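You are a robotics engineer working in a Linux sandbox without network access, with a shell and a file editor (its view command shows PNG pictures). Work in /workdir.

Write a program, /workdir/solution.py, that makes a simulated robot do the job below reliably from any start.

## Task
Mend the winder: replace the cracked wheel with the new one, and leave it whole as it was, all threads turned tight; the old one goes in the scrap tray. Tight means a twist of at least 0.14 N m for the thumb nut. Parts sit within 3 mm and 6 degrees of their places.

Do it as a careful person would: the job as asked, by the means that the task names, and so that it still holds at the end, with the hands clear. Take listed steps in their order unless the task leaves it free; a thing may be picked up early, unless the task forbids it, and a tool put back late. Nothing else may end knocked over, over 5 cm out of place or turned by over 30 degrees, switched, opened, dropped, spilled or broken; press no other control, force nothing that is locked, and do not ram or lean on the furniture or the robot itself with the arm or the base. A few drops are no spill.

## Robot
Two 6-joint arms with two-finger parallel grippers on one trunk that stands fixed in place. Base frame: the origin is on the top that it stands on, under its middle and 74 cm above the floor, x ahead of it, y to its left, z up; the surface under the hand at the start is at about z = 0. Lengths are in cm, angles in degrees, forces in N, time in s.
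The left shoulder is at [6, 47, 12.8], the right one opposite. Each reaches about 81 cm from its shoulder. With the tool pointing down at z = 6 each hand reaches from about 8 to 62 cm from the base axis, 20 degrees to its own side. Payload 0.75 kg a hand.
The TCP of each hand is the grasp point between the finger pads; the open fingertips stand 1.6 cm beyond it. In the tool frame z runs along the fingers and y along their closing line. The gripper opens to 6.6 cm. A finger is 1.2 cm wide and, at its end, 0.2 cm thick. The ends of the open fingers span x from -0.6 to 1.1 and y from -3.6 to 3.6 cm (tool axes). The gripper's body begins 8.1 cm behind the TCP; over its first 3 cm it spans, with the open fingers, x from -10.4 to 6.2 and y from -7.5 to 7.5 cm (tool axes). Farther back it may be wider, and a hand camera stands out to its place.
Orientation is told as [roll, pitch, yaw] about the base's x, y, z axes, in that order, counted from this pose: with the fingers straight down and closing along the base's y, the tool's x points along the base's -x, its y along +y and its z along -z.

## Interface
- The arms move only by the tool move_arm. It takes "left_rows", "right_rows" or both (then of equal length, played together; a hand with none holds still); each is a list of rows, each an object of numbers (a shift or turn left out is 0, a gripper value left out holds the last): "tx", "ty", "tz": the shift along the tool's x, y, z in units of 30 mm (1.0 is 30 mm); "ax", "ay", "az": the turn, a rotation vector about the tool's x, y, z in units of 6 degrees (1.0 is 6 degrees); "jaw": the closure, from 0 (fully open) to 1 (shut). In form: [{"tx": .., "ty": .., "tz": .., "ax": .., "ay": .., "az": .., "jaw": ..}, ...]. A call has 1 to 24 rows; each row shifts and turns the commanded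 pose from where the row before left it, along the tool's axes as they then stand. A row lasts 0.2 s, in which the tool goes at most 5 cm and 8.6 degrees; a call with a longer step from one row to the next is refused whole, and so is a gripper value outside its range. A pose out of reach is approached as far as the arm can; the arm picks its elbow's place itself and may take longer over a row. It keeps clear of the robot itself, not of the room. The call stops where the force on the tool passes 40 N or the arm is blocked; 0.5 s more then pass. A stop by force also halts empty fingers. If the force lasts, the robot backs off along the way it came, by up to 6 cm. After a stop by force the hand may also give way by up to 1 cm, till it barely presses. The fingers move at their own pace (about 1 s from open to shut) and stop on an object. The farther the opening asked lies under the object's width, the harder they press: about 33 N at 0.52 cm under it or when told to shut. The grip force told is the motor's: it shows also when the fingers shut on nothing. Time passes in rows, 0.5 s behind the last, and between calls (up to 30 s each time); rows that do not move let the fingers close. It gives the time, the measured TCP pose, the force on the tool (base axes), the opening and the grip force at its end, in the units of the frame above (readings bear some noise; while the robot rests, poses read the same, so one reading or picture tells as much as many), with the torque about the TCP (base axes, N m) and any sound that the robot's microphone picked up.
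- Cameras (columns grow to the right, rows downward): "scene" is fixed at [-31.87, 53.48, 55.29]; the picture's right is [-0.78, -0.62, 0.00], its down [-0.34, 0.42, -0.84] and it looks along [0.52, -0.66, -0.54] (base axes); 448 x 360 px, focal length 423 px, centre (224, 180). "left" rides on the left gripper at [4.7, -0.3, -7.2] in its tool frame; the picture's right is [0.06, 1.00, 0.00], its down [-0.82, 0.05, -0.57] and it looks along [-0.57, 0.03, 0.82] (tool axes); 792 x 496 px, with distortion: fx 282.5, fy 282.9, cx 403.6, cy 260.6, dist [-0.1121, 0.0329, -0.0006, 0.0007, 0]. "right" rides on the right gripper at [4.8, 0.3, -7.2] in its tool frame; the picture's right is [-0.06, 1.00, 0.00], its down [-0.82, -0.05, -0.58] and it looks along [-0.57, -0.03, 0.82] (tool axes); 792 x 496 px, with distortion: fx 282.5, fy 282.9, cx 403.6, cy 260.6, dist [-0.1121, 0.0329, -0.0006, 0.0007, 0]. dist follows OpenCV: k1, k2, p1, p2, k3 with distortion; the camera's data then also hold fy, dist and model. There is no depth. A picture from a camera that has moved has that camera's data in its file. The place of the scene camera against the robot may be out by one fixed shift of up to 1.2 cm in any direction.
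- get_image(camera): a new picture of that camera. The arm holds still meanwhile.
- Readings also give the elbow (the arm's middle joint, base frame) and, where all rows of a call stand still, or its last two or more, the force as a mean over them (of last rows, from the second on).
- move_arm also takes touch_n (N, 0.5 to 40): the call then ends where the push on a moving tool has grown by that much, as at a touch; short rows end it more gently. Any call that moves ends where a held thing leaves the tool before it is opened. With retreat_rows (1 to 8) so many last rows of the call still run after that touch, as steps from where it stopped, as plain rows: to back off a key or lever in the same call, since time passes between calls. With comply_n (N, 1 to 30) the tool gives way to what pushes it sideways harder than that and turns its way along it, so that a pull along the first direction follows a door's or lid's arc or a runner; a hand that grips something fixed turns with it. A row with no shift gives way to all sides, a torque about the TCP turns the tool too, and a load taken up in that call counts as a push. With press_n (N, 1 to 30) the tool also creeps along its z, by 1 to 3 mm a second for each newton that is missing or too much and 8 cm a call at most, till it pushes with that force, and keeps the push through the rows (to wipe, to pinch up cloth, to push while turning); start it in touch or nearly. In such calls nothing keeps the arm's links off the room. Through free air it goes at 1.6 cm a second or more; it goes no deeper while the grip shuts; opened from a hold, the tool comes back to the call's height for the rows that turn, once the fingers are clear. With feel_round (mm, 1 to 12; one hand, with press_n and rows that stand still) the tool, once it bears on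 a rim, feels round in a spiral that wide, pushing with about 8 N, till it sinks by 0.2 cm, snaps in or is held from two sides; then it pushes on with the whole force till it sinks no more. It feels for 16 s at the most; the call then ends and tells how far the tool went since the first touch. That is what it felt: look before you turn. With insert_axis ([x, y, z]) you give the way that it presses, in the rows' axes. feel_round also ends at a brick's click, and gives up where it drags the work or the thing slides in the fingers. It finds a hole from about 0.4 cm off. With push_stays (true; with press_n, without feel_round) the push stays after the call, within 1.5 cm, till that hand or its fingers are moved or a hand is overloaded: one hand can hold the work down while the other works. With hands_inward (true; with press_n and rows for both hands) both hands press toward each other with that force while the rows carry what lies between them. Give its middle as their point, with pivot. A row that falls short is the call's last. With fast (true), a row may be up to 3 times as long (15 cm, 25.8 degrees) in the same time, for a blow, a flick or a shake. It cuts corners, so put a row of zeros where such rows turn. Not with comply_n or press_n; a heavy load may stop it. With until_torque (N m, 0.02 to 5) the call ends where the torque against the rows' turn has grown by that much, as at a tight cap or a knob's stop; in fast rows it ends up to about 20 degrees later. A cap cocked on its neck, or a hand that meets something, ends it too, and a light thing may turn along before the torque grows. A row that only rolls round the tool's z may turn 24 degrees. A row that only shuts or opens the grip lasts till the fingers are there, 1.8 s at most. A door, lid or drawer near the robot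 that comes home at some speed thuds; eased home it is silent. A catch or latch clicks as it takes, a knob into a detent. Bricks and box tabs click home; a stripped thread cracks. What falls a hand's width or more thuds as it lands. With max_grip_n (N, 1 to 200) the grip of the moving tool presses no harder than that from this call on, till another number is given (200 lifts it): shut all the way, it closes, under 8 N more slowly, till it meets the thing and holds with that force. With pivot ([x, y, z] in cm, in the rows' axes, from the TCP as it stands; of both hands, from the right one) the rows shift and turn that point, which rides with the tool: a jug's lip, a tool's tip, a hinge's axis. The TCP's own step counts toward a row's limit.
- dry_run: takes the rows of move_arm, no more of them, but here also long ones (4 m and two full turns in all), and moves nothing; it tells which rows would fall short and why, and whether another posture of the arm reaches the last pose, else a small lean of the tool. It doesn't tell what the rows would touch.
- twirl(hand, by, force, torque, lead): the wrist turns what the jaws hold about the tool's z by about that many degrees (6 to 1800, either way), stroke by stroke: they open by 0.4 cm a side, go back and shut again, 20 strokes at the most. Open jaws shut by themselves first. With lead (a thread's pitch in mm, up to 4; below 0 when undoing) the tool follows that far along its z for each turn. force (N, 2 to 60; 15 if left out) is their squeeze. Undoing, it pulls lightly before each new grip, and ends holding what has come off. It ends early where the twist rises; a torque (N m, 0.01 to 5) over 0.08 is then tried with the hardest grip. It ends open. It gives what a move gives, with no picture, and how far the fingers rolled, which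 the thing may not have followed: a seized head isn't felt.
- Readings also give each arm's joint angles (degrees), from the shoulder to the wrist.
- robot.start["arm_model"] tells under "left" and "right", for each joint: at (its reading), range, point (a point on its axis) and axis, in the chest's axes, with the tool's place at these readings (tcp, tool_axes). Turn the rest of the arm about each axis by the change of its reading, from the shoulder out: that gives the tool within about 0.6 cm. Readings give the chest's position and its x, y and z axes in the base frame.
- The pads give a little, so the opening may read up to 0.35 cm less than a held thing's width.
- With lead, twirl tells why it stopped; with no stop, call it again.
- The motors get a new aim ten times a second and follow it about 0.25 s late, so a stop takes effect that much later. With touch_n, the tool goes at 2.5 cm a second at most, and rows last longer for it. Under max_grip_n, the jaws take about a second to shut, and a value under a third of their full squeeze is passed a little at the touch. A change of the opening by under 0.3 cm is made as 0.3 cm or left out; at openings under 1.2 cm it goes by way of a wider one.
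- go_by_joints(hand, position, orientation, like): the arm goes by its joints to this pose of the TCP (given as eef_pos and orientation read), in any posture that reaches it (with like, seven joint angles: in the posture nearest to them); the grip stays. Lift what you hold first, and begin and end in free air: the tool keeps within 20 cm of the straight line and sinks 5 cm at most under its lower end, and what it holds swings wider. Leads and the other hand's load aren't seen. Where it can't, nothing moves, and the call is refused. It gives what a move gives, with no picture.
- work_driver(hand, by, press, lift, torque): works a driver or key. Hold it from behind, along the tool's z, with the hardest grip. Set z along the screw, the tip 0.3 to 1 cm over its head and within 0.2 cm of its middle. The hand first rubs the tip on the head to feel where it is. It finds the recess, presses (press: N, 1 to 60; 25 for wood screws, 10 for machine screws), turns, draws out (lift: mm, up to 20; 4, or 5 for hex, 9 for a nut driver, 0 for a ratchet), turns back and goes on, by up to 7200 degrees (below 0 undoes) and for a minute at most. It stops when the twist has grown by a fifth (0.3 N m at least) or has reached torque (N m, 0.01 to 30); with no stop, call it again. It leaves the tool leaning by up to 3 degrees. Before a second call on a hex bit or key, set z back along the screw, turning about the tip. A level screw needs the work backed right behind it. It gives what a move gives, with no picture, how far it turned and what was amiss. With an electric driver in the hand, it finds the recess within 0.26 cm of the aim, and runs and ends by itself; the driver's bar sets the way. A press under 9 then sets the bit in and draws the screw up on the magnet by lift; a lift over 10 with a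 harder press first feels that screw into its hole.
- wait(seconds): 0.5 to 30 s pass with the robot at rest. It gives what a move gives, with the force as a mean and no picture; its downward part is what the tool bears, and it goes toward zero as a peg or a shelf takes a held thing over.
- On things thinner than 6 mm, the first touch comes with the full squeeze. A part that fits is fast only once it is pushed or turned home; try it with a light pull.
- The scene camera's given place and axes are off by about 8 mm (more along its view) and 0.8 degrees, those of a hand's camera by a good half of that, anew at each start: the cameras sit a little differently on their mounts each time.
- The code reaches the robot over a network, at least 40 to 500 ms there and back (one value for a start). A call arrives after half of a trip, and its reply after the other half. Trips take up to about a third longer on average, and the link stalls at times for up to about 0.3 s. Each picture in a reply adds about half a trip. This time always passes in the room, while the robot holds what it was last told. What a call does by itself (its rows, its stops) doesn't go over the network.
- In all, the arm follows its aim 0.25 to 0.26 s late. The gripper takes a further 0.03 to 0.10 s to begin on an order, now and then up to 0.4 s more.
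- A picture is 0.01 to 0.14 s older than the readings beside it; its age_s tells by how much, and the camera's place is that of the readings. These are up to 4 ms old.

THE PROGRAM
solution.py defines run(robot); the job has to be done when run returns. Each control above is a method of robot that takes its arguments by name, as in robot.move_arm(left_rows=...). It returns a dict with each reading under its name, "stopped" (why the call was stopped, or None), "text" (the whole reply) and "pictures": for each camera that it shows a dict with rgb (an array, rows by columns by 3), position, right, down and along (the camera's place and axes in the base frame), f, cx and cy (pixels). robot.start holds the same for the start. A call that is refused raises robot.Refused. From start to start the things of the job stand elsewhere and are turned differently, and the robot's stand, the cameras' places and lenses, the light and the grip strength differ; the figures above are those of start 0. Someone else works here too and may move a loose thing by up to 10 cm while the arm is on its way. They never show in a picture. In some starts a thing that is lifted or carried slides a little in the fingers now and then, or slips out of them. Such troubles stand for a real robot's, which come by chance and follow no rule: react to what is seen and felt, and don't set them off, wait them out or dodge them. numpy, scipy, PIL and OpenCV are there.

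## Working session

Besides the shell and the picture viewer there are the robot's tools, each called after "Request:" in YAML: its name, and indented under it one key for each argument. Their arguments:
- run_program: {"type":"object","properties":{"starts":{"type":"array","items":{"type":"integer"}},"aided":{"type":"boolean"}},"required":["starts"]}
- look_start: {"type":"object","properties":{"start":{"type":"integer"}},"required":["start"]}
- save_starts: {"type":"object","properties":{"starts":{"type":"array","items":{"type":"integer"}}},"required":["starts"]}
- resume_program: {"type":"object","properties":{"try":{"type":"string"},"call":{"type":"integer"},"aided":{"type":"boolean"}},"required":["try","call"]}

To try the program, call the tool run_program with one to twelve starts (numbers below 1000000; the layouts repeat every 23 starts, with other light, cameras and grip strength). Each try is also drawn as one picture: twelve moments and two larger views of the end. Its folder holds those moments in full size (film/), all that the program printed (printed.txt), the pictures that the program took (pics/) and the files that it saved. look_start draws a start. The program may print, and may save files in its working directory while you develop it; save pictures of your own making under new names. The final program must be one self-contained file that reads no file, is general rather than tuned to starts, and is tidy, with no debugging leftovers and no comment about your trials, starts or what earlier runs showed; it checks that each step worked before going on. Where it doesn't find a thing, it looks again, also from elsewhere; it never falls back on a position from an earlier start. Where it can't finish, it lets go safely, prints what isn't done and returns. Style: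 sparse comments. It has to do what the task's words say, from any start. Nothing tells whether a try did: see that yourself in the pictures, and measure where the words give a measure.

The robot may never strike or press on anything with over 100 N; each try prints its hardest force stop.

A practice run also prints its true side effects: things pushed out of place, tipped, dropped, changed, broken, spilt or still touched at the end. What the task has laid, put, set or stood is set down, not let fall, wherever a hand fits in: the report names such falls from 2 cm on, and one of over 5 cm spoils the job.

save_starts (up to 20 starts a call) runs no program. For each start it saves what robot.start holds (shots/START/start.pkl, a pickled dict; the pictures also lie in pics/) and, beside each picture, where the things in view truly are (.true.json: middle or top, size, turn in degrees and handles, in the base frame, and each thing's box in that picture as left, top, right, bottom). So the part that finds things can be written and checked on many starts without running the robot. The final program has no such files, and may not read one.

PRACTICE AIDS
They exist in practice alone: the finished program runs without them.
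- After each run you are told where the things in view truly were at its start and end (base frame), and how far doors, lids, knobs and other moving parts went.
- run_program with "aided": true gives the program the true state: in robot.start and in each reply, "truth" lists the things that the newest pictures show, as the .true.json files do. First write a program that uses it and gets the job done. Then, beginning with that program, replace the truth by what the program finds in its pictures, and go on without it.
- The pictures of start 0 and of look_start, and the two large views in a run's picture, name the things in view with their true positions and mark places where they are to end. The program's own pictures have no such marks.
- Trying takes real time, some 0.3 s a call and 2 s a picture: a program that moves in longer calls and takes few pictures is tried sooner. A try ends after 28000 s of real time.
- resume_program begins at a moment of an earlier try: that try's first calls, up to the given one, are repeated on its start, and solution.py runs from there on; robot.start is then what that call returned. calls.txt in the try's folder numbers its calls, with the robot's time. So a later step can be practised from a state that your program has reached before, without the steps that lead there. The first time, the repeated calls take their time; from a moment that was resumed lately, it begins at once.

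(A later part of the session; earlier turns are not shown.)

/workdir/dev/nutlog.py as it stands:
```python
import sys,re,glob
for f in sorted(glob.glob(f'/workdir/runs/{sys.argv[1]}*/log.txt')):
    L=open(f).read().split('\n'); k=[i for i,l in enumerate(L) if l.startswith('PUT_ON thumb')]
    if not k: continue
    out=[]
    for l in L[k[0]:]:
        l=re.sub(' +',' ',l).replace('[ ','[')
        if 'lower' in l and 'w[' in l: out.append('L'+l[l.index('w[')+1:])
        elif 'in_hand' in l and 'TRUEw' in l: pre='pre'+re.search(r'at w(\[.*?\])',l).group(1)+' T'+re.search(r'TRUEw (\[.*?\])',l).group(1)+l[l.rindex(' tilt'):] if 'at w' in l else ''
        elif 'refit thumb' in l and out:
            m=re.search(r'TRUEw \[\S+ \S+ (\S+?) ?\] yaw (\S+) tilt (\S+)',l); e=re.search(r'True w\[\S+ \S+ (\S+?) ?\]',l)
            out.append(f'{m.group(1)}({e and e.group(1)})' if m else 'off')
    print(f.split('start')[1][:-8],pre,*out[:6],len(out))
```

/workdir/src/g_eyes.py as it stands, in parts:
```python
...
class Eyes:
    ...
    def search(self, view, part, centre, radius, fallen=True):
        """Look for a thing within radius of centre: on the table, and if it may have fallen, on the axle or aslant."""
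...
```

```bash
cd /workdir; cat dev/lg.sh; ls runs | tail -14; grep -n "PUT_ON thumb" runs/022_start109/log.txt; awk '/PUT_ON thumb/{f=1} f' runs/022_start109/log.txt | grep -v "winder\|look" | cut -c1-170 | sed -n 30,130p
```

```text
#!/bin/bash
# lg.sh RUN FROM_REGEX [N] : condensed log;  ALL=1 keeps the per-call lines
f=/workdir/runs/$1/log.txt
if [ -n "$ALL" ]; then awk -v p="$2" '$0~p{f=1} f' $f | grep -v "^    look"; else awk -v p="$2" '$0~p{f=1} f' $f | grep -v "^      \[" | grep -v "^    look"; fi | sed -E 's/  +/ /g; s/\[ /[/g; s/ \]/]/g' | cut -c1-${W:-170} | head -${3:-60}
021_start8
021_start9
022_start100
022_start101
022_start102
022_start103
022_start104
022_start105
022_start106
022_start107
022_start108
022_start109
022_start110
022_start111
548:PUT_ON thumb nut t=583
791:PUT_ON thumb nut t=920
  lower left  10.1 7.0 touched True dz 1.65 w[-0.02 -0.01  7.15] [-0.1  0.  -5.9]
      [622] l [15.07  1.01  9.72] [  0.2  18.4 -51.1] F [-2.6  9.1  7.8] Mz 0.12 op 2.7 23.2 
  swing left 18.0 78.7 -51.3 1.0 twist 0.12
      [624] l [15.1   0.96  9.7 ] [  0.2  18.2 -51.3] F [ 0.8 -6.   0.7] Mz -0.03 op 3.91 0.1 
      [629] l [14.76  1.94  9.11] [ 0.3 17.4 78.7] F [ 3.7 -9.  -1.1] Mz -0.04 op 3.91 0.0 
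  swing left 18.0 -51.3 78.7 0.0 twist 0.04
      [631] l [15.14  1.81  8.89] [ 0.4 17.6 54.1] F [-2.7  7.   0.1] Mz 0.09 op 3.91 0.1 
  swing left 18.0 78.7 53.7 0.0 twist 0.09
      [632] l [14.92  1.65  9.14] [ 0.2 18.  78.6] F [ 3.4 -7.9 -2.1] Mz -0.08 op 3.91 0.1 
  swing left 18.0 53.7 78.7 0.0 twist 0.08
   refit  thumb nut 0.85/51 True w[-0.    0.04  7.15] [ 0.   0.  -5.9] TRUEw [-0.01 -0.02  7.  ] yaw -39 tilt 0
      [635] l [14.93  1.65  9.14] [-0.3 18.  78.6] F [ 4.3 -9.1 -1.2] Mz -0.09 op 3.91 0.1 
      [636] l [14.84  1.77  9.03] [-0.  17.8 78.7] F [-0.8 -2.6  0.8] Mz 0.08 op 3.91 0.1 
      [637] l [14.91  1.79  9.02] [ 0.3 17.9 78.7] F [-1.   1.3  0.1] Mz 0.02 op 3.91 0.1 
      [638] l [15.03  1.74  9.05] [ 0.1 18.1 78.7] F [0.  1.2 1.3] Mz 0.08 op 2.72 12.4 
      [643] l [15.29  0.86  8.92] [  0.3  18.1 -50.9] F [-2.  10.8 -0.4] Mz 0.09 op 2.73 12.6 
  swing left 18.0 78.7 -51.3 1.0 twist 0.09
      [645] l [15.32  0.81  8.89] [  0.3  17.9 -51. ] F [ 1.6 -7.1  0.4] Mz -0.03 op 3.82 0.1 
      [650] l [14.87  1.72  9.07] [ 0.1 18.  78.4] F [ 3.  -8.2 -0.3] Mz -0.06 op 3.82 0.1 
  swing left 18.0 -51.3 78.7 0.0 twist 0.06
   refit  thumb nut 0.93/56 True w[-0.    0.01  7.08] [ 0.   0.  -5.9] TRUEw [-0.01 -0.02  7.  ] yaw -169 tilt 0
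      [652] l [14.92  1.7   9.03] [-0.2 18.1 78.7] F [ 0.8  0.2 -0.1] Mz -0.07 op 3.82 0.0 
      [654] l [14.97  1.67  9.04] [-0.2 18.3 78.9] F [ 1.1 -0.9  0.8] Mz -0.12 op 2.74 12.6 
      [659] l [15.18  0.97  8.91] [  0.2  18.4 -51. ] F [-2.4 13.2  0.1] Mz 0.13 op 2.74 12.0 
  swing left 18.0 78.7 -51.3 1.0 twist 0.13
      [661] l [15.22  0.92  8.91] [  0.2  18.2 -51.1] F [ 1.3 -7.2  1.9] Mz 0.03 op 3.84 0.0 
      [666] l [14.96  1.78  8.98] [ 0.1 17.9 78.5] F [ 2.9 -8.5 -1.3] Mz -0.06 op 3.84 0.0 
  swing left 18.0 -51.3 78.7 0.0 twist 0.06
   refit  thumb nut 0.93/56 True w[-0.01  0.01  7.01] [ 0.   0.  -5.9] TRUEw [-0.01 -0.02  6.9 ] yaw 61 tilt 0
      [668] l [15.01  1.75  9.06] [-0.3 18.1 78.6] F [ 2.1 -7.1 -0.1] Mz 0.0 op 2.76 11.4 
      [673] l [15.22  0.93  8.94] [  0.3  18.4 -50.8] F [-3.5 11.2  1.1] Mz 0.13 op 2.77 12.2 
  swing left 18.0 78.7 -51.3 1.0 twist 0.13
      [674] l [15.26  0.87  8.91] [  0.2  18.2 -51. ] F [ 1.9 -7.   1.6] Mz 0.0 op 3.86 0.0 
      [679] l [15.    1.76  8.95] [ 0.  18.  78.7] F [ 2.5 -9.1 -0.9] Mz -0.06 op 3.86 0.0 
  swing left 18.0 -51.3 78.7 0.0 twist 0.06
   refit  thumb nut 0.92/55 True w[-0.    0.01  6.98] [ 0.   0.  -5.9] TRUEw [-0.01 -0.02  6.9 ] yaw -69 tilt 0
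      [682] l [15.01  1.83  8.9 ] [-0.2 17.9 78.8] F [ 2.4 -6.3 -0.5] Mz -0.06 op 2.77 12.2 
      [687] l [15.32  0.83  8.78] [  0.3  18.1 -50.5] F [-3.3 10.1 -0.2] Mz 0.13 op 2.77 12.5 
  swing left 18.0 78.7 -51.3 1.0 twist 0.13
      [689] l [15.34  0.77  8.76] [  0.3  18.  -50.9] F [ 1.7 -7.   0.5] Mz -0.05 op 3.86 0.0 
      [694] l [14.96  1.7   8.93] [-0.1 18.1 78.5] F [ 2.9 -9.  -1.1] Mz -0.06 op 3.86 0.1 
  swing left 18.0 -51.3 78.7 0.0 twist 0.06
   refit  thumb nut 0.93/56 True w[-0.    0.01  6.94] [ 0.   0.  -5.9] TRUEw [-0.01 -0.02  6.8 ] yaw 163 tilt 0
      [697] l [15.01  1.74  8.96] [-0.3 18.  79. ] F [ 2.9 -7.1  0.6] Mz -0.15 op 2.74 11.6 
      [701] l [15.28  0.92  8.86] [  0.4  18.3 -50.9] F [-2.6 12.3  0.8] Mz 0.13 op 2.74 11.8 
  swing left 18.0 78.7 -51.3 1.0 twist 0.13
      [704] l [15.31  0.87  8.83] [  0.5  18.  -51.1] F [ 1.6 -6.3  2.5] Mz 0.01 op 3.84 0.1 
      [708] l [14.99  1.71  8.91] [ 0.2 17.9 78.9] F [ 3.  -7.8 -0.4] Mz -0.09 op 3.84 0.1 
  swing left 18.0 -51.3 78.7 0.0 twist 0.09
   refit  thumb nut 0.93/56 True w[-0.01 -0.    6.88] [ 0.   0.  -5.9] TRUEw [-0.01 -0.02  6.8 ] yaw 35 tilt 0
      [711] l [15.    1.79  8.85] [-0.2 17.8 78.9] F [ 2.4 -6.   0.2] Mz -0.03 op 2.73 11.7 
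      [716] l [15.27  0.88  8.72] [  0.4  18.3 -51. ] F [-3.1 11.3  1.9] Mz 0.14 op 2.72 11.4 
  swing left 18.0 78.7 -51.3 1.0 twist 0.14
      [718] l [15.31  0.83  8.68] [  0.4  18.1 -51.1] F [ 1.9 -5.6  0.8] Mz 0.04 op 3.82 0.1 
      [722] l [14.95  1.72  8.88] [-0.1 18.  78.7] F [ 2.7 -8.5 -1.2] Mz -0.07 op 3.82 0.0 
  swing left 18.0 -51.3 78.7 0.0 twist 0.07
   refit  thumb nut 0.98/59 True w[-0.01 -0.01  6.84] [ 0.   0.  -5.9] TRUEw [-0.01 -0.02  6.7 ] yaw -96 tilt 0
      [725] l [15.    1.77  8.85] [-0.3 18.  78.7] F [ 0.7 -5.2 -0.6] Mz -0.06 op 2.73 12.9 
      [730] l [15.26  0.9   8.73] [  0.3  18.  -51. ] F [-2.7 11.3  1. ] Mz 0.15 op 2.73 12.7 
  swing left 18.0 78.7 -51.3 1.0 twist 0.15
      [732] l [15.29  0.84  8.71] [  0.3  17.8 -51.1] F [ 2.1 -6.8  1.9] Mz -0.04 op 3.84 0.0 
      [736] l [14.91  1.73  8.75] [-0.  18.2 78.6] F [ 2.3 -7.8 -0.2] Mz -0.03 op 3.84 0.0 
  swing left 18.0 -51.3 78.7 0.0 twist 0.03
   refit  thumb nut 0.97/57 True w[-0.   -0.01  6.81] [ 0.   0.  -5.9] TRUEw [-0.01 -0.02  6.7 ] yaw 135 tilt 0
      [739] l [15.    1.81  8.78] [-0.3 18.  78.7] F [ 2.2 -6.7  0. ] Mz -0.05 op 2.73 12.6 
      [744] l [15.31  0.86  8.65] [  0.2  18.2 -50.9] F [-2.2 11.3  1. ] Mz 0.13 op 2.72 12.3 
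  swing left 18.0 78.7 -51.3 1.0 twist 0.13
      [746] l [15.34  0.81  8.61] [  0.2  18.1 -51. ] F [ 2.2 -7.5  1.7] Mz -0.01 op 3.82 0.1 
      [750] l [15.02  1.68  8.64] [-0.  18.  78.7] F [ 3.1 -8.6 -0.7] Mz -0.08 op 3.82 0.0 
  swing left 18.0 -51.3 78.7 0.0 twist 0.08
   refit  thumb nut 0.95/57 True w[-0.01  0.01  6.75] [ 0.   0.  -5.9] TRUEw [-0.01 -0.02  6.6 ] yaw 8 tilt 0
      [752] l [15.01  1.74  8.63] [-0.1 17.9 79. ] F [ 3.1 -9.2 -1.9] Mz -0.1 op 3.82 0.1 
      [754] l [15.03  1.79  8.66] [-0.1 17.8 78.7] F [ 2.9 -6.   0. ] Mz -0.06 op 2.73 11.8 
      [758] l [15.31  0.94  8.55] [  0.3  18.4 -50.7] F [-1.2 10.7  0.1] Mz 0.17 op 2.73 12.5 
  swing left 18.0 78.7 -51.3 1.0 twist 0.17
      [760] l [15.34  0.86  8.52] [  0.3  18.2 -50.9] F [ 2.  -6.7  2. ] Mz 0.02 op 3.84 0.0 
      [765] l [14.89  1.69  8.67] [-0.  18.2 78.7] F [ 2.2 -7.6 -0.6] Mz -0.11 op 3.84 0.2 
  swing left 18.0 -51.3 78.7 0.0 twist 0.11
   refit  thumb nut 0.97/58 True w[-0.01  0.    6.71] [ 0.   0.  -5.9] TRUEw [-0.01 -0.02  6.6 ] yaw -121 tilt 0
      [767] l [14.95  1.81  8.48] [ 0.  17.3 78.8] F [-2.3  7.6 -0.8] Mz -0.07 op 3.84 0.1 
      [768] l [14.97  1.66  8.8 ] [ 0.  18.2 79.1] F [ 2.6 -8.1 -0.2] Mz 0.0 op 3.84 0.1 
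      [769] l [14.96  1.72  8.65] [ 0.  18.1 78.9] F [ 0.  -0.3  2.2] Mz 0.07 op 3.84 0.1 
      [771] l [15.01  1.76  8.45] [ 0.1 17.9 78.8] F [0.3 2.5 1.8] Mz 0.06 op 2.74 12.7 
      [776] l [15.26  0.96  8.39] [  0.5  18.7 -51.1] F [-3.2 12.2 -0.6] Mz 0.11 op 2.74 11.9 
  swing left 18.0 78.7 -51.3 1.0 twist 0.11
      [778] l [15.29  0.92  8.35] [  0.5  18.5 -51.3] F [ 2.6 -6.7  1.3] Mz 0.0 op 3.85 0.1 
      [783] l [14.99  1.71  8.57] [-0.1 18.3 78.4] F [ 3.3 -8.4 -1.7] Mz -0.08 op 3.85 0.0 
  swing left 18.0 -51.3 78.7 0.0 twist 0.08
   refit  thumb nut 0.98/58 True w[-0.    0.    6.68] [ 0.   0.  -5.9] TRUEw [-0.01 -0.02  6.5 ] yaw 108 tilt 0
      [786] l [14.98  1.79  8.58] [-0.3 18.1 78.6] F [ 2.8 -6.3  0.6] Mz -0.08 op 2.77 11.9 
      [790] l [15.26  0.9   8.51] [  0.4  18.6 -51. ] F [-3.6 11.7  0.5] Mz 0.13 op 2.77 12.5 
  swing left 18.0 78.7 -51.3 1.0 twist 0.13
      [792] l [15.28  0.86  8.46] [  0.5  18.6 -51.1] F [ 2.7 -7.4  0.9] Mz -0.02 op 3.86 0.1 
      [797] l [14.92  1.81  8.61] [-0.  18.1 78.9] F [ 1.4 -5.2 -1.1] Mz -0.08 op 3.86 0.0 
  swing left 18.0 -51.3 78.7 0.0 twist 0.08
   refit  thumb nut 0.97/56 True w[-0.01 -0.01  6.62] [ 0.   0.  -5.9] TRUEw [-0.01 -0.02  6.5 ] yaw -21 tilt 0
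      [799] l [14.86  1.83  8.32] [ 0.1 17.7 78.5] F [-2.9  6.8 -0.2] Mz 0.07 op 3.86 0.1 
      [800] l [14.94  1.75  8.57] [ 0.1 17.8 79. ] F [-0.6 -1.  -5.2] Mz -0.03 op 3.86 0.0 
      [802] l [14.92  1.61  8.91] [-0.  18.2 79. ] F [-0.2 -3.7 -0.5] Mz -0.06 op 2.76 12.3 
      [806] l [15.17  1.01  8.74] [  0.3  18.4 -51.2] F [-3.  14.8  3.3] Mz 0.12 op 2.74 11.6 
  swing left 18.0 78.7 -51.3 1.0 twist 0.12
```

```bash
cd /workdir; awk '/PUT_ON thumb/{f=1} f' runs/022_start109/log.txt | grep -v "look" | cut -c1-170 | sed -n 158,270p
```

```text
   winder  1.00/114 True [ 14.88   1.25 -75.83] [ 1.2  0.8 -1.3 -2.2 -1.3 -0.6] TRUE [14.52  1.4 ] -75.0
   refit  thumb nut 1.00/60 True w[-0.01 -0.01  6.53] [ 0.   0.  -5.9] TRUEw [-0.01 -0.02  6.4 ] yaw 84 tilt 0
      [831] l [14.89  1.88  8.37] [ 0.1 17.6 78.8] F [ 1.  -3.8  0.3] Mz -0.09 op 3.82 0.0 
      [832] l [14.96  1.8   8.39] [ 0.1 17.9 78.7] F [-2.5  2.4 -1. ] Mz 0.03 op 3.82 0.1 
      [834] l [14.98  1.76  8.43] [-0.  18.  78.4] F [-1.6  3.2  0.3] Mz 0.05 op 2.74 11.7 
      [838] l [15.24  0.94  8.33] [  0.6  18.7 -50.8] F [-2.7 13.1  0.7] Mz 0.1 op 2.74 11.0 
  swing left 18.0 78.7 -51.3 1.0 twist 0.10
      [841] l [15.28  0.88  8.29] [  0.7  18.5 -51. ] F [ 0.7 -1.2 -0.3] Mz 0.03 op 3.84 0.1 
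      [846] l [15.01  1.74  8.53] [-0.1 17.9 78.8] F [ 3.1 -8.4 -0.9] Mz -0.05 op 3.84 0.0 
  swing left 18.0 -51.3 78.7 0.0 twist 0.05
   winder  1.00/124 True [ 14.88   1.25 -75.8 ] [ 1.2  0.8 -1.3 -2.2 -1.3 -0.7] TRUE [14.52  1.4 ] -75.0
   refit  thumb nut 0.98/59 True w[ 0.   -0.    6.51] [ 0.   0.  -5.9] TRUEw [-0.01 -0.02  6.4 ] yaw -45 tilt 0
      [848] l [14.98  1.76  8.46] [-0.4 17.9 78.7] F [ 3.4 -8.2  0. ] Mz -0.1 op 2.74 11.3 
      [853] l [15.24  0.9   8.34] [  0.4  18.1 -51.2] F [-3.3 10.9  0.9] Mz 0.11 op 2.72 12.5 
  swing left 18.0 78.7 -51.3 1.0 twist 0.11
      [855] l [15.25  0.92  8.33] [  0.5  18.2 -51.3] F [-1.7  5.6 -1.1] Mz 0.0 op 3.91 0.1 
      [860] l [14.89  1.8   8.33] [-0.2 18.2 78.2] F [ 2.4 -8.2 -1.1] Mz -0.05 op 3.91 0.0 
  swing left 18.0 -51.3 78.7 0.0 twist 0.05
   winder  1.00/115 True [ 14.88   1.25 -75.85] [ 1.1  0.7 -1.3 -2.2 -1.3 -0.5] TRUE [14.52  1.4 ] -75.0
   refit  thumb nut 0.97/56 True w[-0.01  0.01  6.43] [ 0.   0.  -5.9] TRUEw [-0.01 -0.02  6.3 ] yaw -172 tilt 0
      [862] l [15.02  1.91  8.15] [ 0.2 17.6 79. ] F [-1.7  7.5  1.1] Mz -0.06 op 3.91 0.1 
      [863] l [15.01  1.64  8.31] [ 0.2 18.  78.7] F [ 0.5 -1.3 -3.4] Mz 0.04 op 3.91 0.0 
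      [864] l [15.08  1.73  8.44] [-0.2 18.1 79. ] F [ 3.4 -8.9 -1.1] Mz -0.06 op 3.91 0.0 
      [866] l [15.06  1.83  8.41] [-0.2 18.  79. ] F [ 3.2 -8.3  0.9] Mz -0.01 op 2.73 12.6 
      [871] l [15.42  0.88  8.3 ] [  0.4  18.3 -50.8] F [-3.5 13.2  0.4] Mz 0.16 op 2.74 12.6 
  swing left 18.0 78.7 -51.3 1.0 twist 0.16
      [872] l [15.46  0.82  8.24] [  0.5  18.1 -51. ] F [ 1.5 -1.9 -0.9] Mz 0.01 op 3.84 0.0 
      [877] l [14.92  1.6   8.49] [-0.  18.  78.7] F [ 3.5 -8.4 -1.8] Mz -0.07 op 3.84 0.0 
  swing left 18.0 -51.3 78.7 0.0 twist 0.07
   winder  0.99/125 True [ 14.88   1.26 -75.82] [ 1.2  0.8 -1.3 -2.2 -1.3 -0.6] TRUE [14.52  1.4 ] -75.0
   refit  thumb nut 0.97/58 True w[-0.   -0.01  6.42] [ 0.   0.  -5.9] TRUEw [-0.01 -0.02  6.3 ] yaw 99 tilt 0
      [879] l [14.93  1.78  8.19] [-0.1 18.  78.5] F [ 1.7 -8.3 -0.9] Mz 0.02 op 3.84 0.1 
      [880] l [14.93  1.9   8.22] [ 0.2 17.7 78.7] F [-1.3  2.3 -2.9] Mz -0.09 op 3.84 0.0 
      [881] l [15.02  1.67  8.37] [ 0.  18.2 78.8] F [-1.1  3.1 -2. ] Mz -0.08 op 3.84 0.0 
      [883] l [14.95  1.57  8.51] [-0.2 18.2 79.1] F [-0.4  2.6 -0.1] Mz 0.03 op 2.73 12.7 
      [888] l [15.34  0.84  8.3 ] [  0.4  18.3 -50.5] F [-2.4 10.  -0.2] Mz 0.16 op 2.73 12.1 
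  swing left 18.0 78.7 -51.3 1.0 twist 0.16
      [890] l [15.37  0.79  8.26] [  0.3  18.1 -50.6] F [ 0.6 -1.4  0.1] Mz 0.0 op 3.84 0.0 
      [894] l [14.98  1.66  8.42] [ 0.  18.1 78.6] F [ 2.9 -8.8 -1.8] Mz -0.06 op 3.84 0.1 
  swing left 18.0 -51.3 78.7 0.0 twist 0.06
   winder  0.99/124 True [ 14.88   1.26 -75.82] [ 1.2  0.7 -1.3 -2.1 -1.3 -0.6] TRUE [14.52  1.4 ] -75.0
   refit  thumb nut 0.93/56 True w[-0.   -0.    6.41] [ 0.   0.  -5.9] TRUEw [-0.01 -0.02  6.3 ] yaw 98 tilt 0
      [896] l [15.03  1.86  8.22] [-0.1 17.8 79. ] F [ 0.9 -1.2  0.6] Mz -0.03 op 3.84 0.0 
      [898] l [14.97  1.83  8.32] [ 0.2 17.8 79.1] F [-1.3  5.  -1.5] Mz 0.02 op 3.84 0.0 
      [899] l [14.92  1.64  8.38] [-0.1 18.3 78.7] F [-0.9 -0.6 -0.2] Mz 0.04 op 3.84 0.1 
      [900] l [14.93  1.63  8.39] [-0.1 18.3 78.6] F [ 0.  -0.2  0.9] Mz -0.04 op 2.73 11.7 
      [905] l [14.33  1.63  8.44] [  0.9  20.5 -51.4] F [-9.4 29.4  4.7] Mz 0.25 op 1.39 10.1 
  swing left 18.0 78.7 -51.3 1.0 twist 0.25
      [906] l [15.02  0.83  8.24] [  0.1  18.5 -51.6] F [-2.9 10.8 -0.3] Mz 0.12 op 3.91 0.0 
      [911] l [13.86  0.68  9.09] [-0.7 20.4 77. ] F [  1.1 -20.   -1.6] Mz -0.35 op 3.91 0.7 
  swing left 18.0 -51.3 78.7 0.0 twist 0.35
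   winder  0.97/152 True [ 15.54   1.49 -77.29] [ 1.2  0.7 -1.3 -2.2 -1.3 -0.6] TRUE [15.17  1.61] -76.0
   refit  thumb nut 0.82/42 True w[ 0.01 -0.    6.38] [ 0.   0.  -5.9] TRUEw [-0.08  0.05  6.3 ] yaw 96 tilt 0
      [913] l [13.98  0.88  9.12] [-0.6 20.  76.6] F [ -7.8 -16.4   5.6] Mz -0.31 op 3.88 0.0 
      [914] l [14.24  1.2   9.15] [ 0.3 19.5 77.4] F [-13.  -19.7   9.6] Mz -0.42 op 3.81 0.0 
      [916] l [16.98  3.56  7.36] [ 1.  14.9 81.1] F [-8.5 -1.9  5.1] Mz -0.06 op 4.0 3.5 
      [917] l [16.63  4.55  6.72] [ 2.3 12.6 80.6] F [-11.6   5.8  10. ] Mz -0.27 op 1.11 33.1 
!! MISS in put_on : the fingers did not close on the thumb nut 0.82/42
RECOVER  t=917
      [919] l [19.14  4.81  6.63] [ 0.6 13.3 82.7] F [-2.3  2.6  2.3] Mz -0.1 op 4.19 0.1 
      [920] l [21.35  6.23 11.48] [ 0.2 11.1 84.9] F [ 1.3  0.4 -5.1] Mz -0.07 op 4.21 0.1 
PUT_ON thumb nut t=920
  strokes left [ 15. -52.  83.] 1.3s
 CLOSE_IN left thumb nut  t=920
      [927] l [15.94  1.21 11.68] [  0.2  15.3 -51.3] F [-2.3 12.  -1.4] Mz 0.09 op 4.21 0.0 
      [928] l [15.95  1.15 11.67] [  0.3  15.5 -51.4] F [-1.5  7.6 -0.8] Mz 0.09 op 3.91 0.1 
   winder  0.94/117 True [ 16.22   2.33 -79.15] [ 1.2  0.8 -1.4 -2.1 -1.5 -0.7] TRUE [15.68  2.43] -78.0
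   refit  thumb nut 0.88/50 True w[-0.   -0.01  6.44] [ 0.   0.  -5.9] TRUEw [-0.06  0.04  6.3 ] yaw 96 tilt 0
      [931] l [16.73  1.85 10.74] [  0.4  15.3 -53.2] F [  2.7 -12.1   0.6] Mz 0.05 op 3.91 0.0 
   winder  0.97/120 True [ 16.23   2.31 -79.19] [ 1.1  0.8 -1.3 -2.1 -1.5 -0.8] TRUE [15.68  2.43] -78.0
   refit  thumb nut 0.92/56 True w[ 0.02 -0.01  6.39] [ 0.   0.  -5.9] TRUEw [-0.06  0.04  6.3 ] yaw 96 tilt 0
      [933] l [16.52  1.98 10.91] [ -0.1  15.2 -53.3] F [  3.2 -12.6   0.3] Mz 0.06 op 3.91 0.0 
      [936] l [16.54  2.07  8.45] [  0.1  15.1 -53.6] F [ 1.7 -1.1  2.8] Mz 0.08 op 3.91 0.0 
  lower left  8.5 10.0 touched False dz 0.11 
      [937] l [16.51  2.08  8.28] [  0.1  15.1 -53.6] F [-1.6  7.6 -0.5] Mz -0.07 op 3.91 0.0 
      [938] l [16.49  2.1   8.29] [  0.2  15.2 -53.2] F [-0.3  2.5 -1.1] Mz -0.09 op 3.91 0.0 
      [939] l [16.5   2.05  8.29] [  0.1  15.  -53.4] F [-1.8  4.4 -1.4] Mz 0.08 op 3.91 0.2 
      [944] l [16.27  2.77  8.69] [-0.5 15.5 82.9] F [ 3.6 -8.1 -0.9] Mz -0.04 op 3.91 0.0 
  swing left 15.0 -51.6 83.4 0.0 twist 0.04
      [946] l [16.45  2.76  8.2 ] [ 0.2 14.8 58.6] F [-2.4  7.4  0. ] Mz 0.03 op 3.91 0.0 
  swing left 15.0 83.4 58.4 0.0 twist 0.03
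      [947] l [16.25  2.7   8.45] [-0.1 15.5 83.1] F [ 1.8 -8.1 -0.7] Mz -0.07 op 3.91 0.0 
  swing left 15.0 58.4 83.4 0.0 twist 0.07
   winder  1.00/111 True [ 16.23   2.32 -79.24] [ 1.   0.7 -1.3 -2.1 -1.4 -0.8] TRUE [15.68  2.43] -78.0
   refit  thumb nut 0.87/54 True w[-0.  -0.   6.4] [ 0.   0.  -5.9] TRUEw [-0.06  0.04  6.3 ] yaw 96 tilt 0
      [950] l [16.31  2.91  8.44] [-0.2 15.1 83.2] F [ 1.4 -4.5 -0.3] Mz 0.06 op 2.73 12.3 
      [955] l [16.56  2.01  8.27] [  0.3  15.5 -51.2] F [-3.5 10.   0.2] Mz 0.28 op 2.74 13.7 
  swing left 15.0 83.4 -51.6 1.0 twist 0.28
      [957] l [16.58  1.99  8.26] [  0.3  15.5 -51.4] F [-0.4 -2.8  0. ] Mz 0.01 op 3.84 0.1 
      [962] l [16.33  2.72  8.38] [-0.1 14.9 83.3] F [ 2.5 -8.2 -1.3] Mz -0.09 op 3.84 0.1 
  swing left 15.0 -51.6 83.4 0.0 twist 0.09
   winder  1.00/108 True [ 16.24   2.32 -79.27] [ 1.1  0.7 -1.4 -2.1 -1.3 -0.7] TRUE [15.68  2.43] -78.0
   refit  thumb nut 0.84/52 True w[-0.   0.   6.4] [ 0.  0. -6.] TRUEw [-0.06  0.04  6.3 ] yaw 95 tilt 0
      [964] l [16.28  2.72  8.47] [-0.1 14.9 83.6] F [ 1.3 -6.3 -0.3] Mz -0.09 op 2.69 33.2 
      [966] l [16.48  2.67  8.43] [ 0.6 15.2 59.5] F [-3.7  6.5  1.5] Mz 0.4 op 2.72 32.6 
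  swing left 15.0 83.4 58.4 1.0 twist 0.40
      [967] l [16.48  2.69  8.43] [ 0.7 15.2 59.3] F [-0.2  1.8 -1.2] Mz 0.01 op 3.82 0.1 
      [969] l [16.36  2.75  8.37] [ 0.1 15.  83.2] F [ 3.6 -8.2 -1.4] Mz -0.08 op 3.82 0.1 
  swing left 15.0 58.4 83.4 0.0 twist 0.08
   winder  1.00/108 True [ 16.24   2.32 -79.29] [ 1.   0.8 -1.4 -2.1 -1.3 -0.8] TRUE [15.68  2.43] -78.0
   refit  thumb nut 0.87/54 True w[-0.01  0.    6.41] [ 0.   0.  -5.9] TRUEw [-0.06  0.04  6.3 ] yaw 89 tilt 0
      [971] l [16.4   2.78  8.31] [-0.  14.8 83.2] F [ 2.4 -6.7 -1. ] Mz -0.09 op 3.82 0.1 
      [972] l [16.24  2.75  8.3 ] [ 0.2 14.9 83.9] F [ 2.3 -4.3 -0.7] Mz -0.09 op 3.82 0.1 
      [974] l [16.28  2.65  8.33] [ 0.1 15.3 84. ] F [ 3.7 -8.1  0. ] Mz -0.06 op 2.69 33.2 
      [975] l [16.48  2.66  8.31] [ 0.5 15.  59.5] F [-3.1  7.8  0.9] Mz 0.43 op 2.72 33.5 
  swing left 15.0 83.4 58.4 1.0 twist 0.43
      [977] l [16.49  2.66  8.31] [ 0.6 15.  59.4] F [-0.4  1.6 -0.1] Mz 0.01 op 3.82 0.1 
      [979] l [16.41  2.85 11.67] [ 0.9 15.  59.5] F [ 0.3 -0.6 -4.5] Mz -0.07 op 3.82 0.1 
   winder  0.98/144 True [ 16.24   2.34 -79.29] [ 1.1  0.8 -1.4 -2.1 -1.3 -0.7] TRUE [15.68  2.43] -78.0
   refit  thumb nut 0.92/57 True w[-0.    0.01  6.49] [ 0.   0.  -5.9] TRUEw [-0.06  0.04  6.3 ] yaw 89 tilt 0
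      [983] l [26.74 35.18 24.13] [-1.1 10.2 -0.2] F [-0.1 -1.1 -3.3] Mz 0.09 op 3.82 0.0 
```

```bash
cd /workdir; for s in 100 101 102 103 104 105 106 107 108 109 110 111; do echo -n "$s: "; grep "refit  *thumb nut" runs/022_start$s/log.txt | grep "True w" | python3 -c "
import sys,re,numpy as np
d=[]
for l in sys.stdin:
    m=re.search(r'True w\[([^\]]*)\].*TRUEw \[([^\]]*)\]',l)
    if m:
        a=np.array(m[1].split(),float);b=np.array(m[2].split(),float);d.append((a[2]-b[2],b[2]))
d=np.array(d);print(len(d),'bias mean %.2f sd %.2f min %.2f max %.2f'%(d[:,0].mean(),d[:,0].std(),d[:,0].min(),d[:,0].max()), 'seated', np.round(d[d[:,1]<6.35,0],2))
"; done; python3 dev/nutlog.py 022 | cut -c1-260 | head -40
```

```text
100: 24 bias mean 0.05 sd 0.02 min 0.01 max 0.09 seated [0.08 0.07 0.06 0.06 0.08 0.09 0.06 0.07]
101: 54 bias mean 0.08 sd 0.05 min 0.00 max 0.28 seated [0.   0.04 0.06 0.05 0.13 0.06 0.11 0.26 0.13 0.06 0.05 0.05 0.06 0.28
 0.14 0.04 0.06 0.06 0.05 0.11 0.1  0.05 0.07 0.18]
102: 54 bias mean 0.10 sd 0.04 min 0.01 max 0.18 seated [0.18 0.18 0.1  0.1  0.1  0.15 0.15 0.15 0.13 0.13 0.14 0.11 0.13]
103: 54 bias mean 0.10 sd 0.04 min 0.01 max 0.17 seated [0.13 0.13 0.08 0.07 0.09 0.13 0.17 0.16 0.15 0.14 0.14 0.14 0.12 0.1
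 0.16]
104: 11 bias mean 0.05 sd 0.04 min 0.01 max 0.09 seated [0.09 0.09 0.09 0.09]
105: 46 bias mean 0.06 sd 0.03 min -0.02 max 0.12 seated [0.02 0.04 0.02 0.04 0.08 0.1  0.06 0.06 0.07]
106: 21 bias mean 0.06 sd 0.03 min 0.01 max 0.12 seated [0.1  0.12 0.07 0.07 0.09 0.05 0.1 ]
107: 41 bias mean 0.02 sd 0.08 min -0.13 max 0.27 seated [0.07 0.07 0.02 0.02 0.09 0.06 0.09 0.27 0.19 0.17 0.02 0.01 0.04 0.18]
108: 27 bias mean 0.06 sd 0.04 min -0.01 max 0.15 seated [0.15 0.06 0.05 0.04 0.12 0.07 0.06 0.14]
109: 46 bias mean 0.11 sd 0.03 min 0.05 max 0.19 seated [0.13 0.14 0.1  0.11 0.1  0.13 0.12 0.11 0.08 0.14 0.09 0.1  0.1  0.11
 0.19]
110: 70 bias mean 0.08 sd 0.06 min -0.04 max 0.22 seated [0.06 0.03 0.02 0.01 0.04 0.14 0.11 0.1  0.09 0.12 0.12 0.11 0.1  0.13
 0.18]
111: 11 bias mean 0.02 sd 0.03 min -0.02 max 0.06 seated [0.01 0.04 0.04 0.04]
100 pre[-0. -0.01 8.15] T[0.2 -0.1 8.2] tilt 2 L[-0.14 0.06 6.91] [0.1 0.4 -6.7] 7.(7.01) 7.(7.02) 6.9(6.92) 6.8(6.82) 6.7(6.76) 12
101 pre[0.04 0.01 8.13] T[-0.05 0.2 8.1 ] tilt 2 L[0.07 -0.03 7.03] [0.2 0.2 -2.6] 7.(7.05) 7.(7.04) 6.9(6.97) 6.9(6.92) 6.8(6.87) 35
102 pre[-0.03 -0.02 8.22] T[0.06 0.01 8. ] tilt 1 L[-0.04 -0.02 7.2 ] [-0. 0.7 9.3] 7.(7.11) 7.(7.08) 6.9(7.05) 6.9(7.01) 6.9(6.98) 31
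103 pre[0.02 -0.02 8.26] T[-0.01 0.01 8. ] tilt 0 L[0.03 0.01 7.24] [-0. -0.1 -13.1] 7.(7.13) 7.(7.1) 6.9(7.07) 6.9(7.01) 6.9(6.98) 32
104 pre[0.03 0.08 8.2 ] T[0.09 0.05 8.2 ] tilt 3 L[-0.14 -0.03 7.35] [-0.1 0. 1.4] off 2
105 pre[0.02 -0.01 8.23] T[0.05 -0.12 8.1 ] tilt 0 L[-0.05 0.06 7.15] [0.2 0.4 3.3] 7.(7.09) 7.(7.05) 6.9(7.) 6.9(6.97) 6.9(6.93) 23
106 pre[-0.04 -0.02 8.23] T[-0.01 -0.09 8.2 ] tilt 3 L[-0.1 0.09 6.96] [-0.2 0.5 0.9] 6.9(6.98) 6.8(6.89) 6.8(6.82) 6.7(6.74) 6.6(6.65) 11
107 pre[-0. 0. 8.18] T[0.12 -0.09 8.3 ] tilt 3 L[-0.08 0.11 6.85] [0.1 0.2 -4.8] 7.(6.87) 6.9(6.85) 6.9(6.84) 6.8(6.78) 6.8(6.76) 25
108 pre[0.03 0.05 8.23] T[0.1 -0. 8.2] tilt 3 L[-0.15 0.01 6.94] [-0.3 -0.3 -135. ] 7.(7.01) 6.9(6.99) 6.9(6.97) 6.8(6.92) 6.8(6.89) 17
109 pre[-0.01 0.02 8.19] T[-0.1 0. 8.1] tilt 0 L[-0.02 -0.01 7.15] [-0.1 0. -5.9] 7.(7.15) 7.(7.08) 6.9(7.01) 6.9(6.98) 6.8(6.94) 26
110 pre[0.05 0.02 8.27] T[-0.05 0.05 8.2 ] tilt 3 L[0.01 0.16 7.01] [0.1 0.1 -42.7] 7.(6.99) 7.(7.01) 7.(7.02) 6.9(7.03) 6.9(7.02) 33
```

```bash
cd /workdir; for s in 100 101 102 103 105 106 107 108 109 110; do echo -n "$s: "; awk '/PUT_ON thumb/{f=1} f' runs/022_start$s/log.txt | grep "swing" | awk '{d=$4-$5; if(d<0)d=-d; l=$3; if($6=="0.0"&&d<26&&$4>$5) printf "[idle %s] ", $8; else if($6=="1.0") printf "%s%s ", (d<26?"F":""), substr($8,2)} END{print " lean", l}'; done;  for s in 100 101 102 103 105 106 107 108 109 110; do echo -n "$s: "; awk '/PUT_ON/{exit} 1' runs/022_start$s/log.txt | grep "swing" | awk '{d=$4-$5; if(d<0)d=-d; l=$3; if($6=="0.0"&&d<26&&$4<$5) printf "[idle %s] ", $8; else if($6=="1.0") printf "%s%s ", (d<26?"F":""), substr($8,2)} END{print " lean", l}'; done
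```

```text
100: .08 [idle 0.08] .16 .14 .13 .15 .11 .11 .15 .22 F.40 F.27  lean 0.0
101: .11 [idle 0.15] .11 .09 .11 .11 .13 .01 .09 .10 .10 .09 .07 .08 .10 .06 .28 F.34 F.36 [idle 0.10] .19 F.38 F.31 [idle 0.11] .17 .19 .18 .19 .26 F.38 F.31  lean 9.0
102: .12 [idle 0.05] .11 .13 .14 .11 .13 .15 .17 .12 .12 .14 .17 .17 .12 .14 .13 .10 .17 F.08 F.05 F.05 F.09 F.09 F.07 F.09 F.10 F.09 F.10 F.25 F.54  lean 21.0
103: .17 [idle 0.06] .08 .14 .11 .12 .15 .13 .12 .14 .14 .11 .15 .16 .12 .16 .13 .15 F.07 F.08 F.09 F.07 F.06 F.10 F.08 F.12 F.11 F.11 F.10 F.22 F.34 F.39  lean 21.0
105: .14 [idle 0.11] .10 .10 .17 .14 .10 .12 .12 .14 .07 .10 .13 .16 .11 .15 .14 .14 .16 .13 .25 F.36 F.35  lean 21.0
106: .12 [idle 0.09] .12 .07 .09 .12 .15 .12 .26 F.44 F.45  lean 0.0
107: .10 [idle 0.09] .13 .13 .11 .07 .09 .13 .11 .12 .08 .11 .12 .10 .07 .12 .25 F.47 F.50 [idle 0.11] .21 F.53 F.54  lean 9.0
108: .12 [idle 0.11] .11 .10 .13 .12 .12 .13 .15 .10 .12 .11 .14 .10 .24 F.34 F.40  lean 6.0
109: .12 [idle 0.09] .09 .13 .13 .13 .13 .14 .15 .13 .17 .11 .13 .12 .11 .10 .11 .16 .16 .25 [idle 0.03] .28 F.40 F.43  lean 15.0
110: .16 [idle 0.16] .11 .09 .11 .13 .12 .11 .09 .09 .12 .11 .09 .11 .08 .13 .13 .14 .13 .12 .07 .09 .13 .09 .23 .19 .23 .24 .23 .19 .28 F.45 F.40  lean 9.0
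100: [idle 0.13] F.27 F.11 .09 .11 .16 .10 .14 .11 .18 .04 .20  lean 0.0
101: [idle 0.08] F.16 .17 .13 .14 .12 .16 .13 .14 .19 F.05 .14 .13 .13 .14 .14 .17 .12 .12  lean 9.0
102: [idle 0.13] F.18 .12 .11 .12 .12 .13 .14 .10 .12 .10 .03 .10 .09 .08 .09 .09 .08 .09 .10 .11 .10 .11  lean 21.0
103: [idle 0.12] F.33 F.17 .12 .10 .06 .14 .10 .13 .11 .11 .14 .12 .08 .12 .12 .12 .09 .09 .09 .09 .09  lean 21.0
105: [idle 0.11] F.20 .10 .10 .08 .14 .11 .07 .17 .17 .16 .09 .12 .14 .09 .12 .11 .16 .08 .10 .09 .07 .11  lean 18.0
106: [idle 0.11] F.19 .18 .13 .14 .12 .13 .14 .13 .08  lean 0.0
107: [idle 0.12] F.14 .15 .14 .16 .13 .13 .14 .16 .14 .14 .20 .17 .15 .17 .14 .09  lean 9.0
108: [idle 0.07] F.16 .07 .11 .13 .12 .09 .11 .11 .13  lean 0.0
109: [idle 0.09] F.26 F.16 .11 .10 .09 .08 .12 .08 .08 .06 .10 .08 .08 .09 .11 .13 .11 .09 .08  lean 18.0
110: [idle 0.09] F.18 .19 .16 .18 .15 .16 .18 .14 .19 .18 .18 .12 .14 .15 .16 .13 .10 .16 .14 .15 .16 .13 .15 .10 .13 .14 .29 F.29 F.27 F.31 F.31 F.31 F.29 F.33 F.10 .18  lean 9.0
```

```bash
cd /workdir; awk '/PUT_ON/{exit} 1' runs/022_start110/log.txt | grep -v "look\|winder" | awk '/twist 0.29/&&!f{f=1;for(i=NR-22;i<NR;i++)print a[i]} {a[NR]=$0} f' | sed -E 's/  +/ /g' | cut -c1-150 | head -60;  awk '/PUT_ON/{exit} 1' runs/022_start110/log.txt | grep "refit  *thumb" | sed -E 's/.*True w\[ *([^]]*)\].*TRUEw/\1 /; s/  +/ /g' | tail -22 | tr '\n' '|'
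```

```text
 [345] r [17.28 -0.94 8.97] [-0. 8.9 32.2] F [1.7 3.2 3.3] Mz -0.05 op 2.77 11.9 
 [347] r [17.3 -0.95 8.96] [-0.1 8.9 32.3] F [0.1 0.8 2.1] Mz -0.07 op 3.86 0.1 
 [350] r [17.13 -1.46 8.98] [ 0.1 8.9 -62.1] F [ 4. 10.3 -0.4] Mz 0.08 op 3.86 0.0 
 swing right 9.0 32.7 -62.3 0.0 twist 0.08
 refit thumb nut 0.88/57 True w[0. 0.01 7.07] [0. 0. 0.] TRUEw [ 0.02 -0.02 7. ] yaw 122 tilt 0
 [352] r [17.01 -1.48 8.97] [ -0.2 9. -62.4] F [ 1.6 6.1 -2.8] Mz 0.12 op 3.86 0.0 
 [353] r [16.98 -1.48 9.04] [ -0.2 8.9 -62.2] F [-1.3 -2.5 -1.7] Mz -0.1 op 3.86 0.0 
 [354] r [17.06 -1.34 9.06] [ 0.1 9.2 -62.1] F [0.8 6. 0.1] Mz -0.12 op 3.86 0.1 
 [355] r [17.08 -1.46 9.06] [ 0. 9. -62.1] F [ 0.2 -0.2 -0.2] Mz 0.07 op 2.74 12.7 
 [359] r [17.19 -1.07 9.04] [-0.2 9.1 32.4] F [ -1.8 -10. 0.4] Mz -0.14 op 2.74 12.5 
 swing right 9.0 -62.3 32.7 1.0 twist 0.14
 [360] r [17.16 -1.2 9.56] [-0.7 9.7 32.3] F [ 0.5 -0.2 -5.2] Mz 0.09 op 2.74 12.0 
 [361] r [17.18 -1.04 9.07] [-0.2 9.2 32.5] F [ 3.2 10.5 3.2] Mz -0.11 op 2.74 12.7 
 [362] r [17.18 -1.05 8.98] [-0.1 9.1 32.5] F [2.6 9.6 1.7] Mz 0.02 op 3.83 0.0 
 [365] r [17.15 -1.55 9.03] [ -0.2 8.9 -61.9] F [ 3.7 9. -1. ] Mz 0.1 op 3.83 0.1 
 swing right 9.0 32.7 -62.3 0.0 twist 0.10
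 refit thumb nut 0.87/57 True w[ 0.02 -0.02 7.09] [0. 0. 0.] TRUEw [ 0.02 -0.02 7. ] yaw -143 tilt 0
 [367] r [17.09 -1.57 9.06] [ -0.3 8.8 -62.6] F [ 0.1 -2.8 -1.3] Mz 0.1 op 3.83 0.0 
 [368] r [17.06 -1.29 9.08] [ 0.3 9.3 -62.4] F [ 2.2 1.7 -0.3] Mz -0.01 op 3.83 0.1 
 [369] r [16.98 -1.53 9.09] [ -0.2 8.8 -62. ] F [-0.8 -0.9 -0.9] Mz -0.16 op 3.83 0.0 
 [371] r [17.13 -1.53 9.09] [ -0.2 8.8 -62.1] F [-1.1 -4.9 0.6] Mz 0.04 op 2.74 12.1 
 [374] r [17.1 -1.13 9. ] [-0.3 9.5 32.3] F [ -3.8 -10.8 1.6] Mz -0.29 op 2.74 12.2 
 swing right 9.0 -62.3 32.7 1.0 twist 0.29
 [375] r [17.14 -1.11 8.99] [-0.5 9.2 32.6] F [-1.5 -5.5 -0.4] Mz -0.11 op 3.83 0.0 
 [379] r [17.12 -1.39 9.03] [ -0.1 8.9 -62.3] F [ 3.5 8.3 -1.3] Mz 0.09 op 3.83 0.1 
 swing right 9.0 32.7 -62.3 0.0 twist 0.09
 refit thumb nut 0.88/57 True w[ 0.03 -0.02 7.07] [0. 0. 0.] TRUEw [-0.05 0.05 7. ] yaw -141 tilt 0
 [381] r [17.04 -1.4 8.98] [ 0.2 8.9 -62.4] F [ 3.7 9.5 -0.8] Mz 0.15 op 2.67 32.5 
 [382] r [17.29 -1.47 9. ] [ -0.3 9. -38. ] F [-3.4 -9.6 0.1] Mz -0.29 op 2.71 32.8 
 swing right 9.0 -62.3 -37.3 1.0 twist 0.29
 [383] r [17.21 -1.42 9.03] [ -0.4 9.3 -37.6] F [-2.2 -6.5 0.9] Mz -0.12 op 3.89 0.1 
 [385] r [16.98 -1.42 8.98] [ -0.1 8.9 -62.1] F [ 3.2 10.2 -0.9] Mz 0.07 op 3.89 0.0 
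 swing right 9.0 -37.3 -62.3 0.0 twist 0.07
 refit thumb nut 0.88/57 True w[ 0.02 -0.01 7.07] [0. 0. 0.] TRUEw [-0.05 0.05 7. ] yaw -141 tilt 0
 [387] r [17.05 -1.4 9.1 ] [ 0.2 9. -62.4] F [ 3.1 10. 0.1] Mz 0.11 op 3.89 0.0 
 [388] r [17.07 -1.4 9.1 ] [ 0.2 9.1 -62.4] F [ 2.2 9. -0.3] Mz -0.04 op 2.67 33.3 
 [389] r [17.24 -1.4 9.09] [ -0.1 9.2 -37.9] F [-2.8 -9. 0. ] Mz -0.27 op 2.71 32.7 
 swing right 9.0 -62.3 -37.3 1.0 twist 0.27
 [390] r [17.23 -1.42 9.05] [ -0.2 9.1 -37.7] F [-2.7 -7.5 -0.4] Mz -0.14 op 3.89 0.2 
 [392] r [17.15 -1.35 9.01] [ 0.2 9.2 -62.3] F [ 4. 9.4 -1.1] Mz 0.06 op 3.89 0.1 
 swing right 9.0 -37.3 -62.3 0.0 twist 0.06
 refit thumb nut 0.85/55 True w[ 0.03 -0.03 7.07] [0. 0. 0.] TRUEw [-0.05 0.05 7. ] yaw -141 tilt 0
 [394] r [17.09 -1.44 9. ] [ 0.2 8.8 -62.5] F [ 1.4 6.6 -0.9] Mz -0.01 op 3.89 0.1 
 [395] r [17.08 -1.45 9. ] [ 0.2 8.8 -62.5] F [ 3.1 7.1 -0.8] Mz -0.06 op 2.67 32.9 
 [396] r [17.34 -1.46 9.03] [ -0.5 9. -38.1] F [-3.3 -8.7 -1.5] Mz -0.31 op 2.71 32.2 
 swing right 9.0 -62.3 -37.3 1.0 twist 0.31
 [398] r [17.22 -1.43 9.04] [ -0.6 9.1 -37.8] F [-1.4 -2.1 0.3] Mz -0.08 op 3.89 0.0 
 [399] r [17.14 -1.46 9.12] [ 0.1 8.7 -62.2] F [ 3.6 10.3 -0.4] Mz 0.1 op 3.89 0.0 
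 swing right 9.0 -37.3 -62.3 0.0 twist 0.10
 refit thumb nut 0.87/57 True w[ 0.02 -0.02 7.07] [0. 0. 0.] TRUEw [-0.05 0.05 7. ] yaw -141 tilt 0
 [401] r [17.1 -1.48 9.06] [ 0.1 8.7 -62.3] F [3.4 9. 0.3] Mz 0.06 op 2.67 33.4 
 [402] r [17.3 -1.48 9.08] [ -0. 9.1 -38. ] F [-3.1 -8. 0. ] Mz -0.31 op 2.71 32.7 
 swing right 9.0 -62.3 -37.3 1.0 twist 0.31
 [404] r [17.1 -1.51 8.98] [ -0.6 9.4 -37.7] F [-2.7 -8.6 0.7] Mz -0.05 op 3.89 0.0 
 [405] r [16.98 -1.52 9.04] [ -0.2 9.1 -62.1] F [ 2. 7.6 -2. ] Mz 0.09 op 3.89 0.1 
 swing right 9.0 -37.3 -62.3 0.0 twist 0.09
 refit thumb nut 0.91/59 True w[ 0.02 -0.01 7.07] [0. 0. 0.] TRUEw [-0.05 0.05 7. ] yaw -141 tilt 0
 [407] r [17.07 -1.5 9.03] [ 0.2 9. -62.4] F [-1. -6. 0.7] Mz 0.09 op 3.89 0.0 
 [408] r [17.1 -1.51 9. ] [ 0.1 8.8 -62.4] F [-2. -9.1 -0.2] Mz 0.03 op 2.67 32.7 
 [410] r [17.3 -1.46 9. ] [ -0.2 9. -38. ] F [-4.3 -8.5 0.3] Mz -0.31 op 2.71 32.0 
0.02 -0.02 6.76 [0.03 0.07 6.8 ] yaw -96 tilt 0|0.02 -0.02 6.81 [0.03 0.07 6.8 ] yaw -2 tilt 0|0.02 -0.02 6.83 [0.03 0.07 6.8 ] yaw 92 tilt 0|0.02 -0.01 6.87 [0.03 0.07 6.9 ] yaw -174 tilt 0|0.02 -0.02 6.91 [0.03 0.07 6.9 ] yaw -79 tilt 0|0.03 -0.03 6.92 [0.03 0.07 6.9 ] yaw 15 tilt 0|0.04 -0.03 7.01 [ 0.02 -0.02 7. ] yaw 107 tilt 0|0.04 -0.03 7.01 [ 0.02 -0.02 7. ] yaw -160 tilt 0|0.04 -0.02 7.04 [ 0.02 -0.02 7. ] yaw -66 tilt 0|0.01 -0.02 7.06 [ 0.02 -0.02 7. ] yaw 29 tilt 0|0. 0.01 7.07 [ 0.02 -0.02 7. ] yaw 122 tilt 0|0.02 -0.02 7.09 [ 0.02 -0.02 7. ] yaw -143 tilt 0|0.03 -0.02 7.07 [-0.05 0.05 7. ] yaw -141 tilt 0|0.02 -0.01 7.07 [-0.05 0.05 7. ] yaw -141 tilt 0|0.03 -0.03 7.07 [-0.05 0.05 7. ] yaw -141 tilt 0|0.02 -0.02 7.07 [-0.05 0.05 7. ] yaw -141 tilt 0|0.02 -0.01 7.07 [-0.05 0.05 7. ] yaw -141 tilt 0|0.02 -0.02 7.07 [-0.05 0.05 7. ] yaw -141 tilt 0|0.02 -0.01 7.05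 [-0.05 0.05 7. ] yaw -141 tilt 0|0.02 -0.02 7.05 [-0.05 0.05 7. ] yaw -141 tilt 0|0.02 -0.01 7.07 [-0.05 0.05 7. ] yaw -117 tilt 0| refit thumb nut 0.91/57 True [ 12.31 -19.6 -0.08] [ 0. 0. -105.3] TRUE [ 10.8 -19.7 0. ] yaw -130 tilt 0|
```

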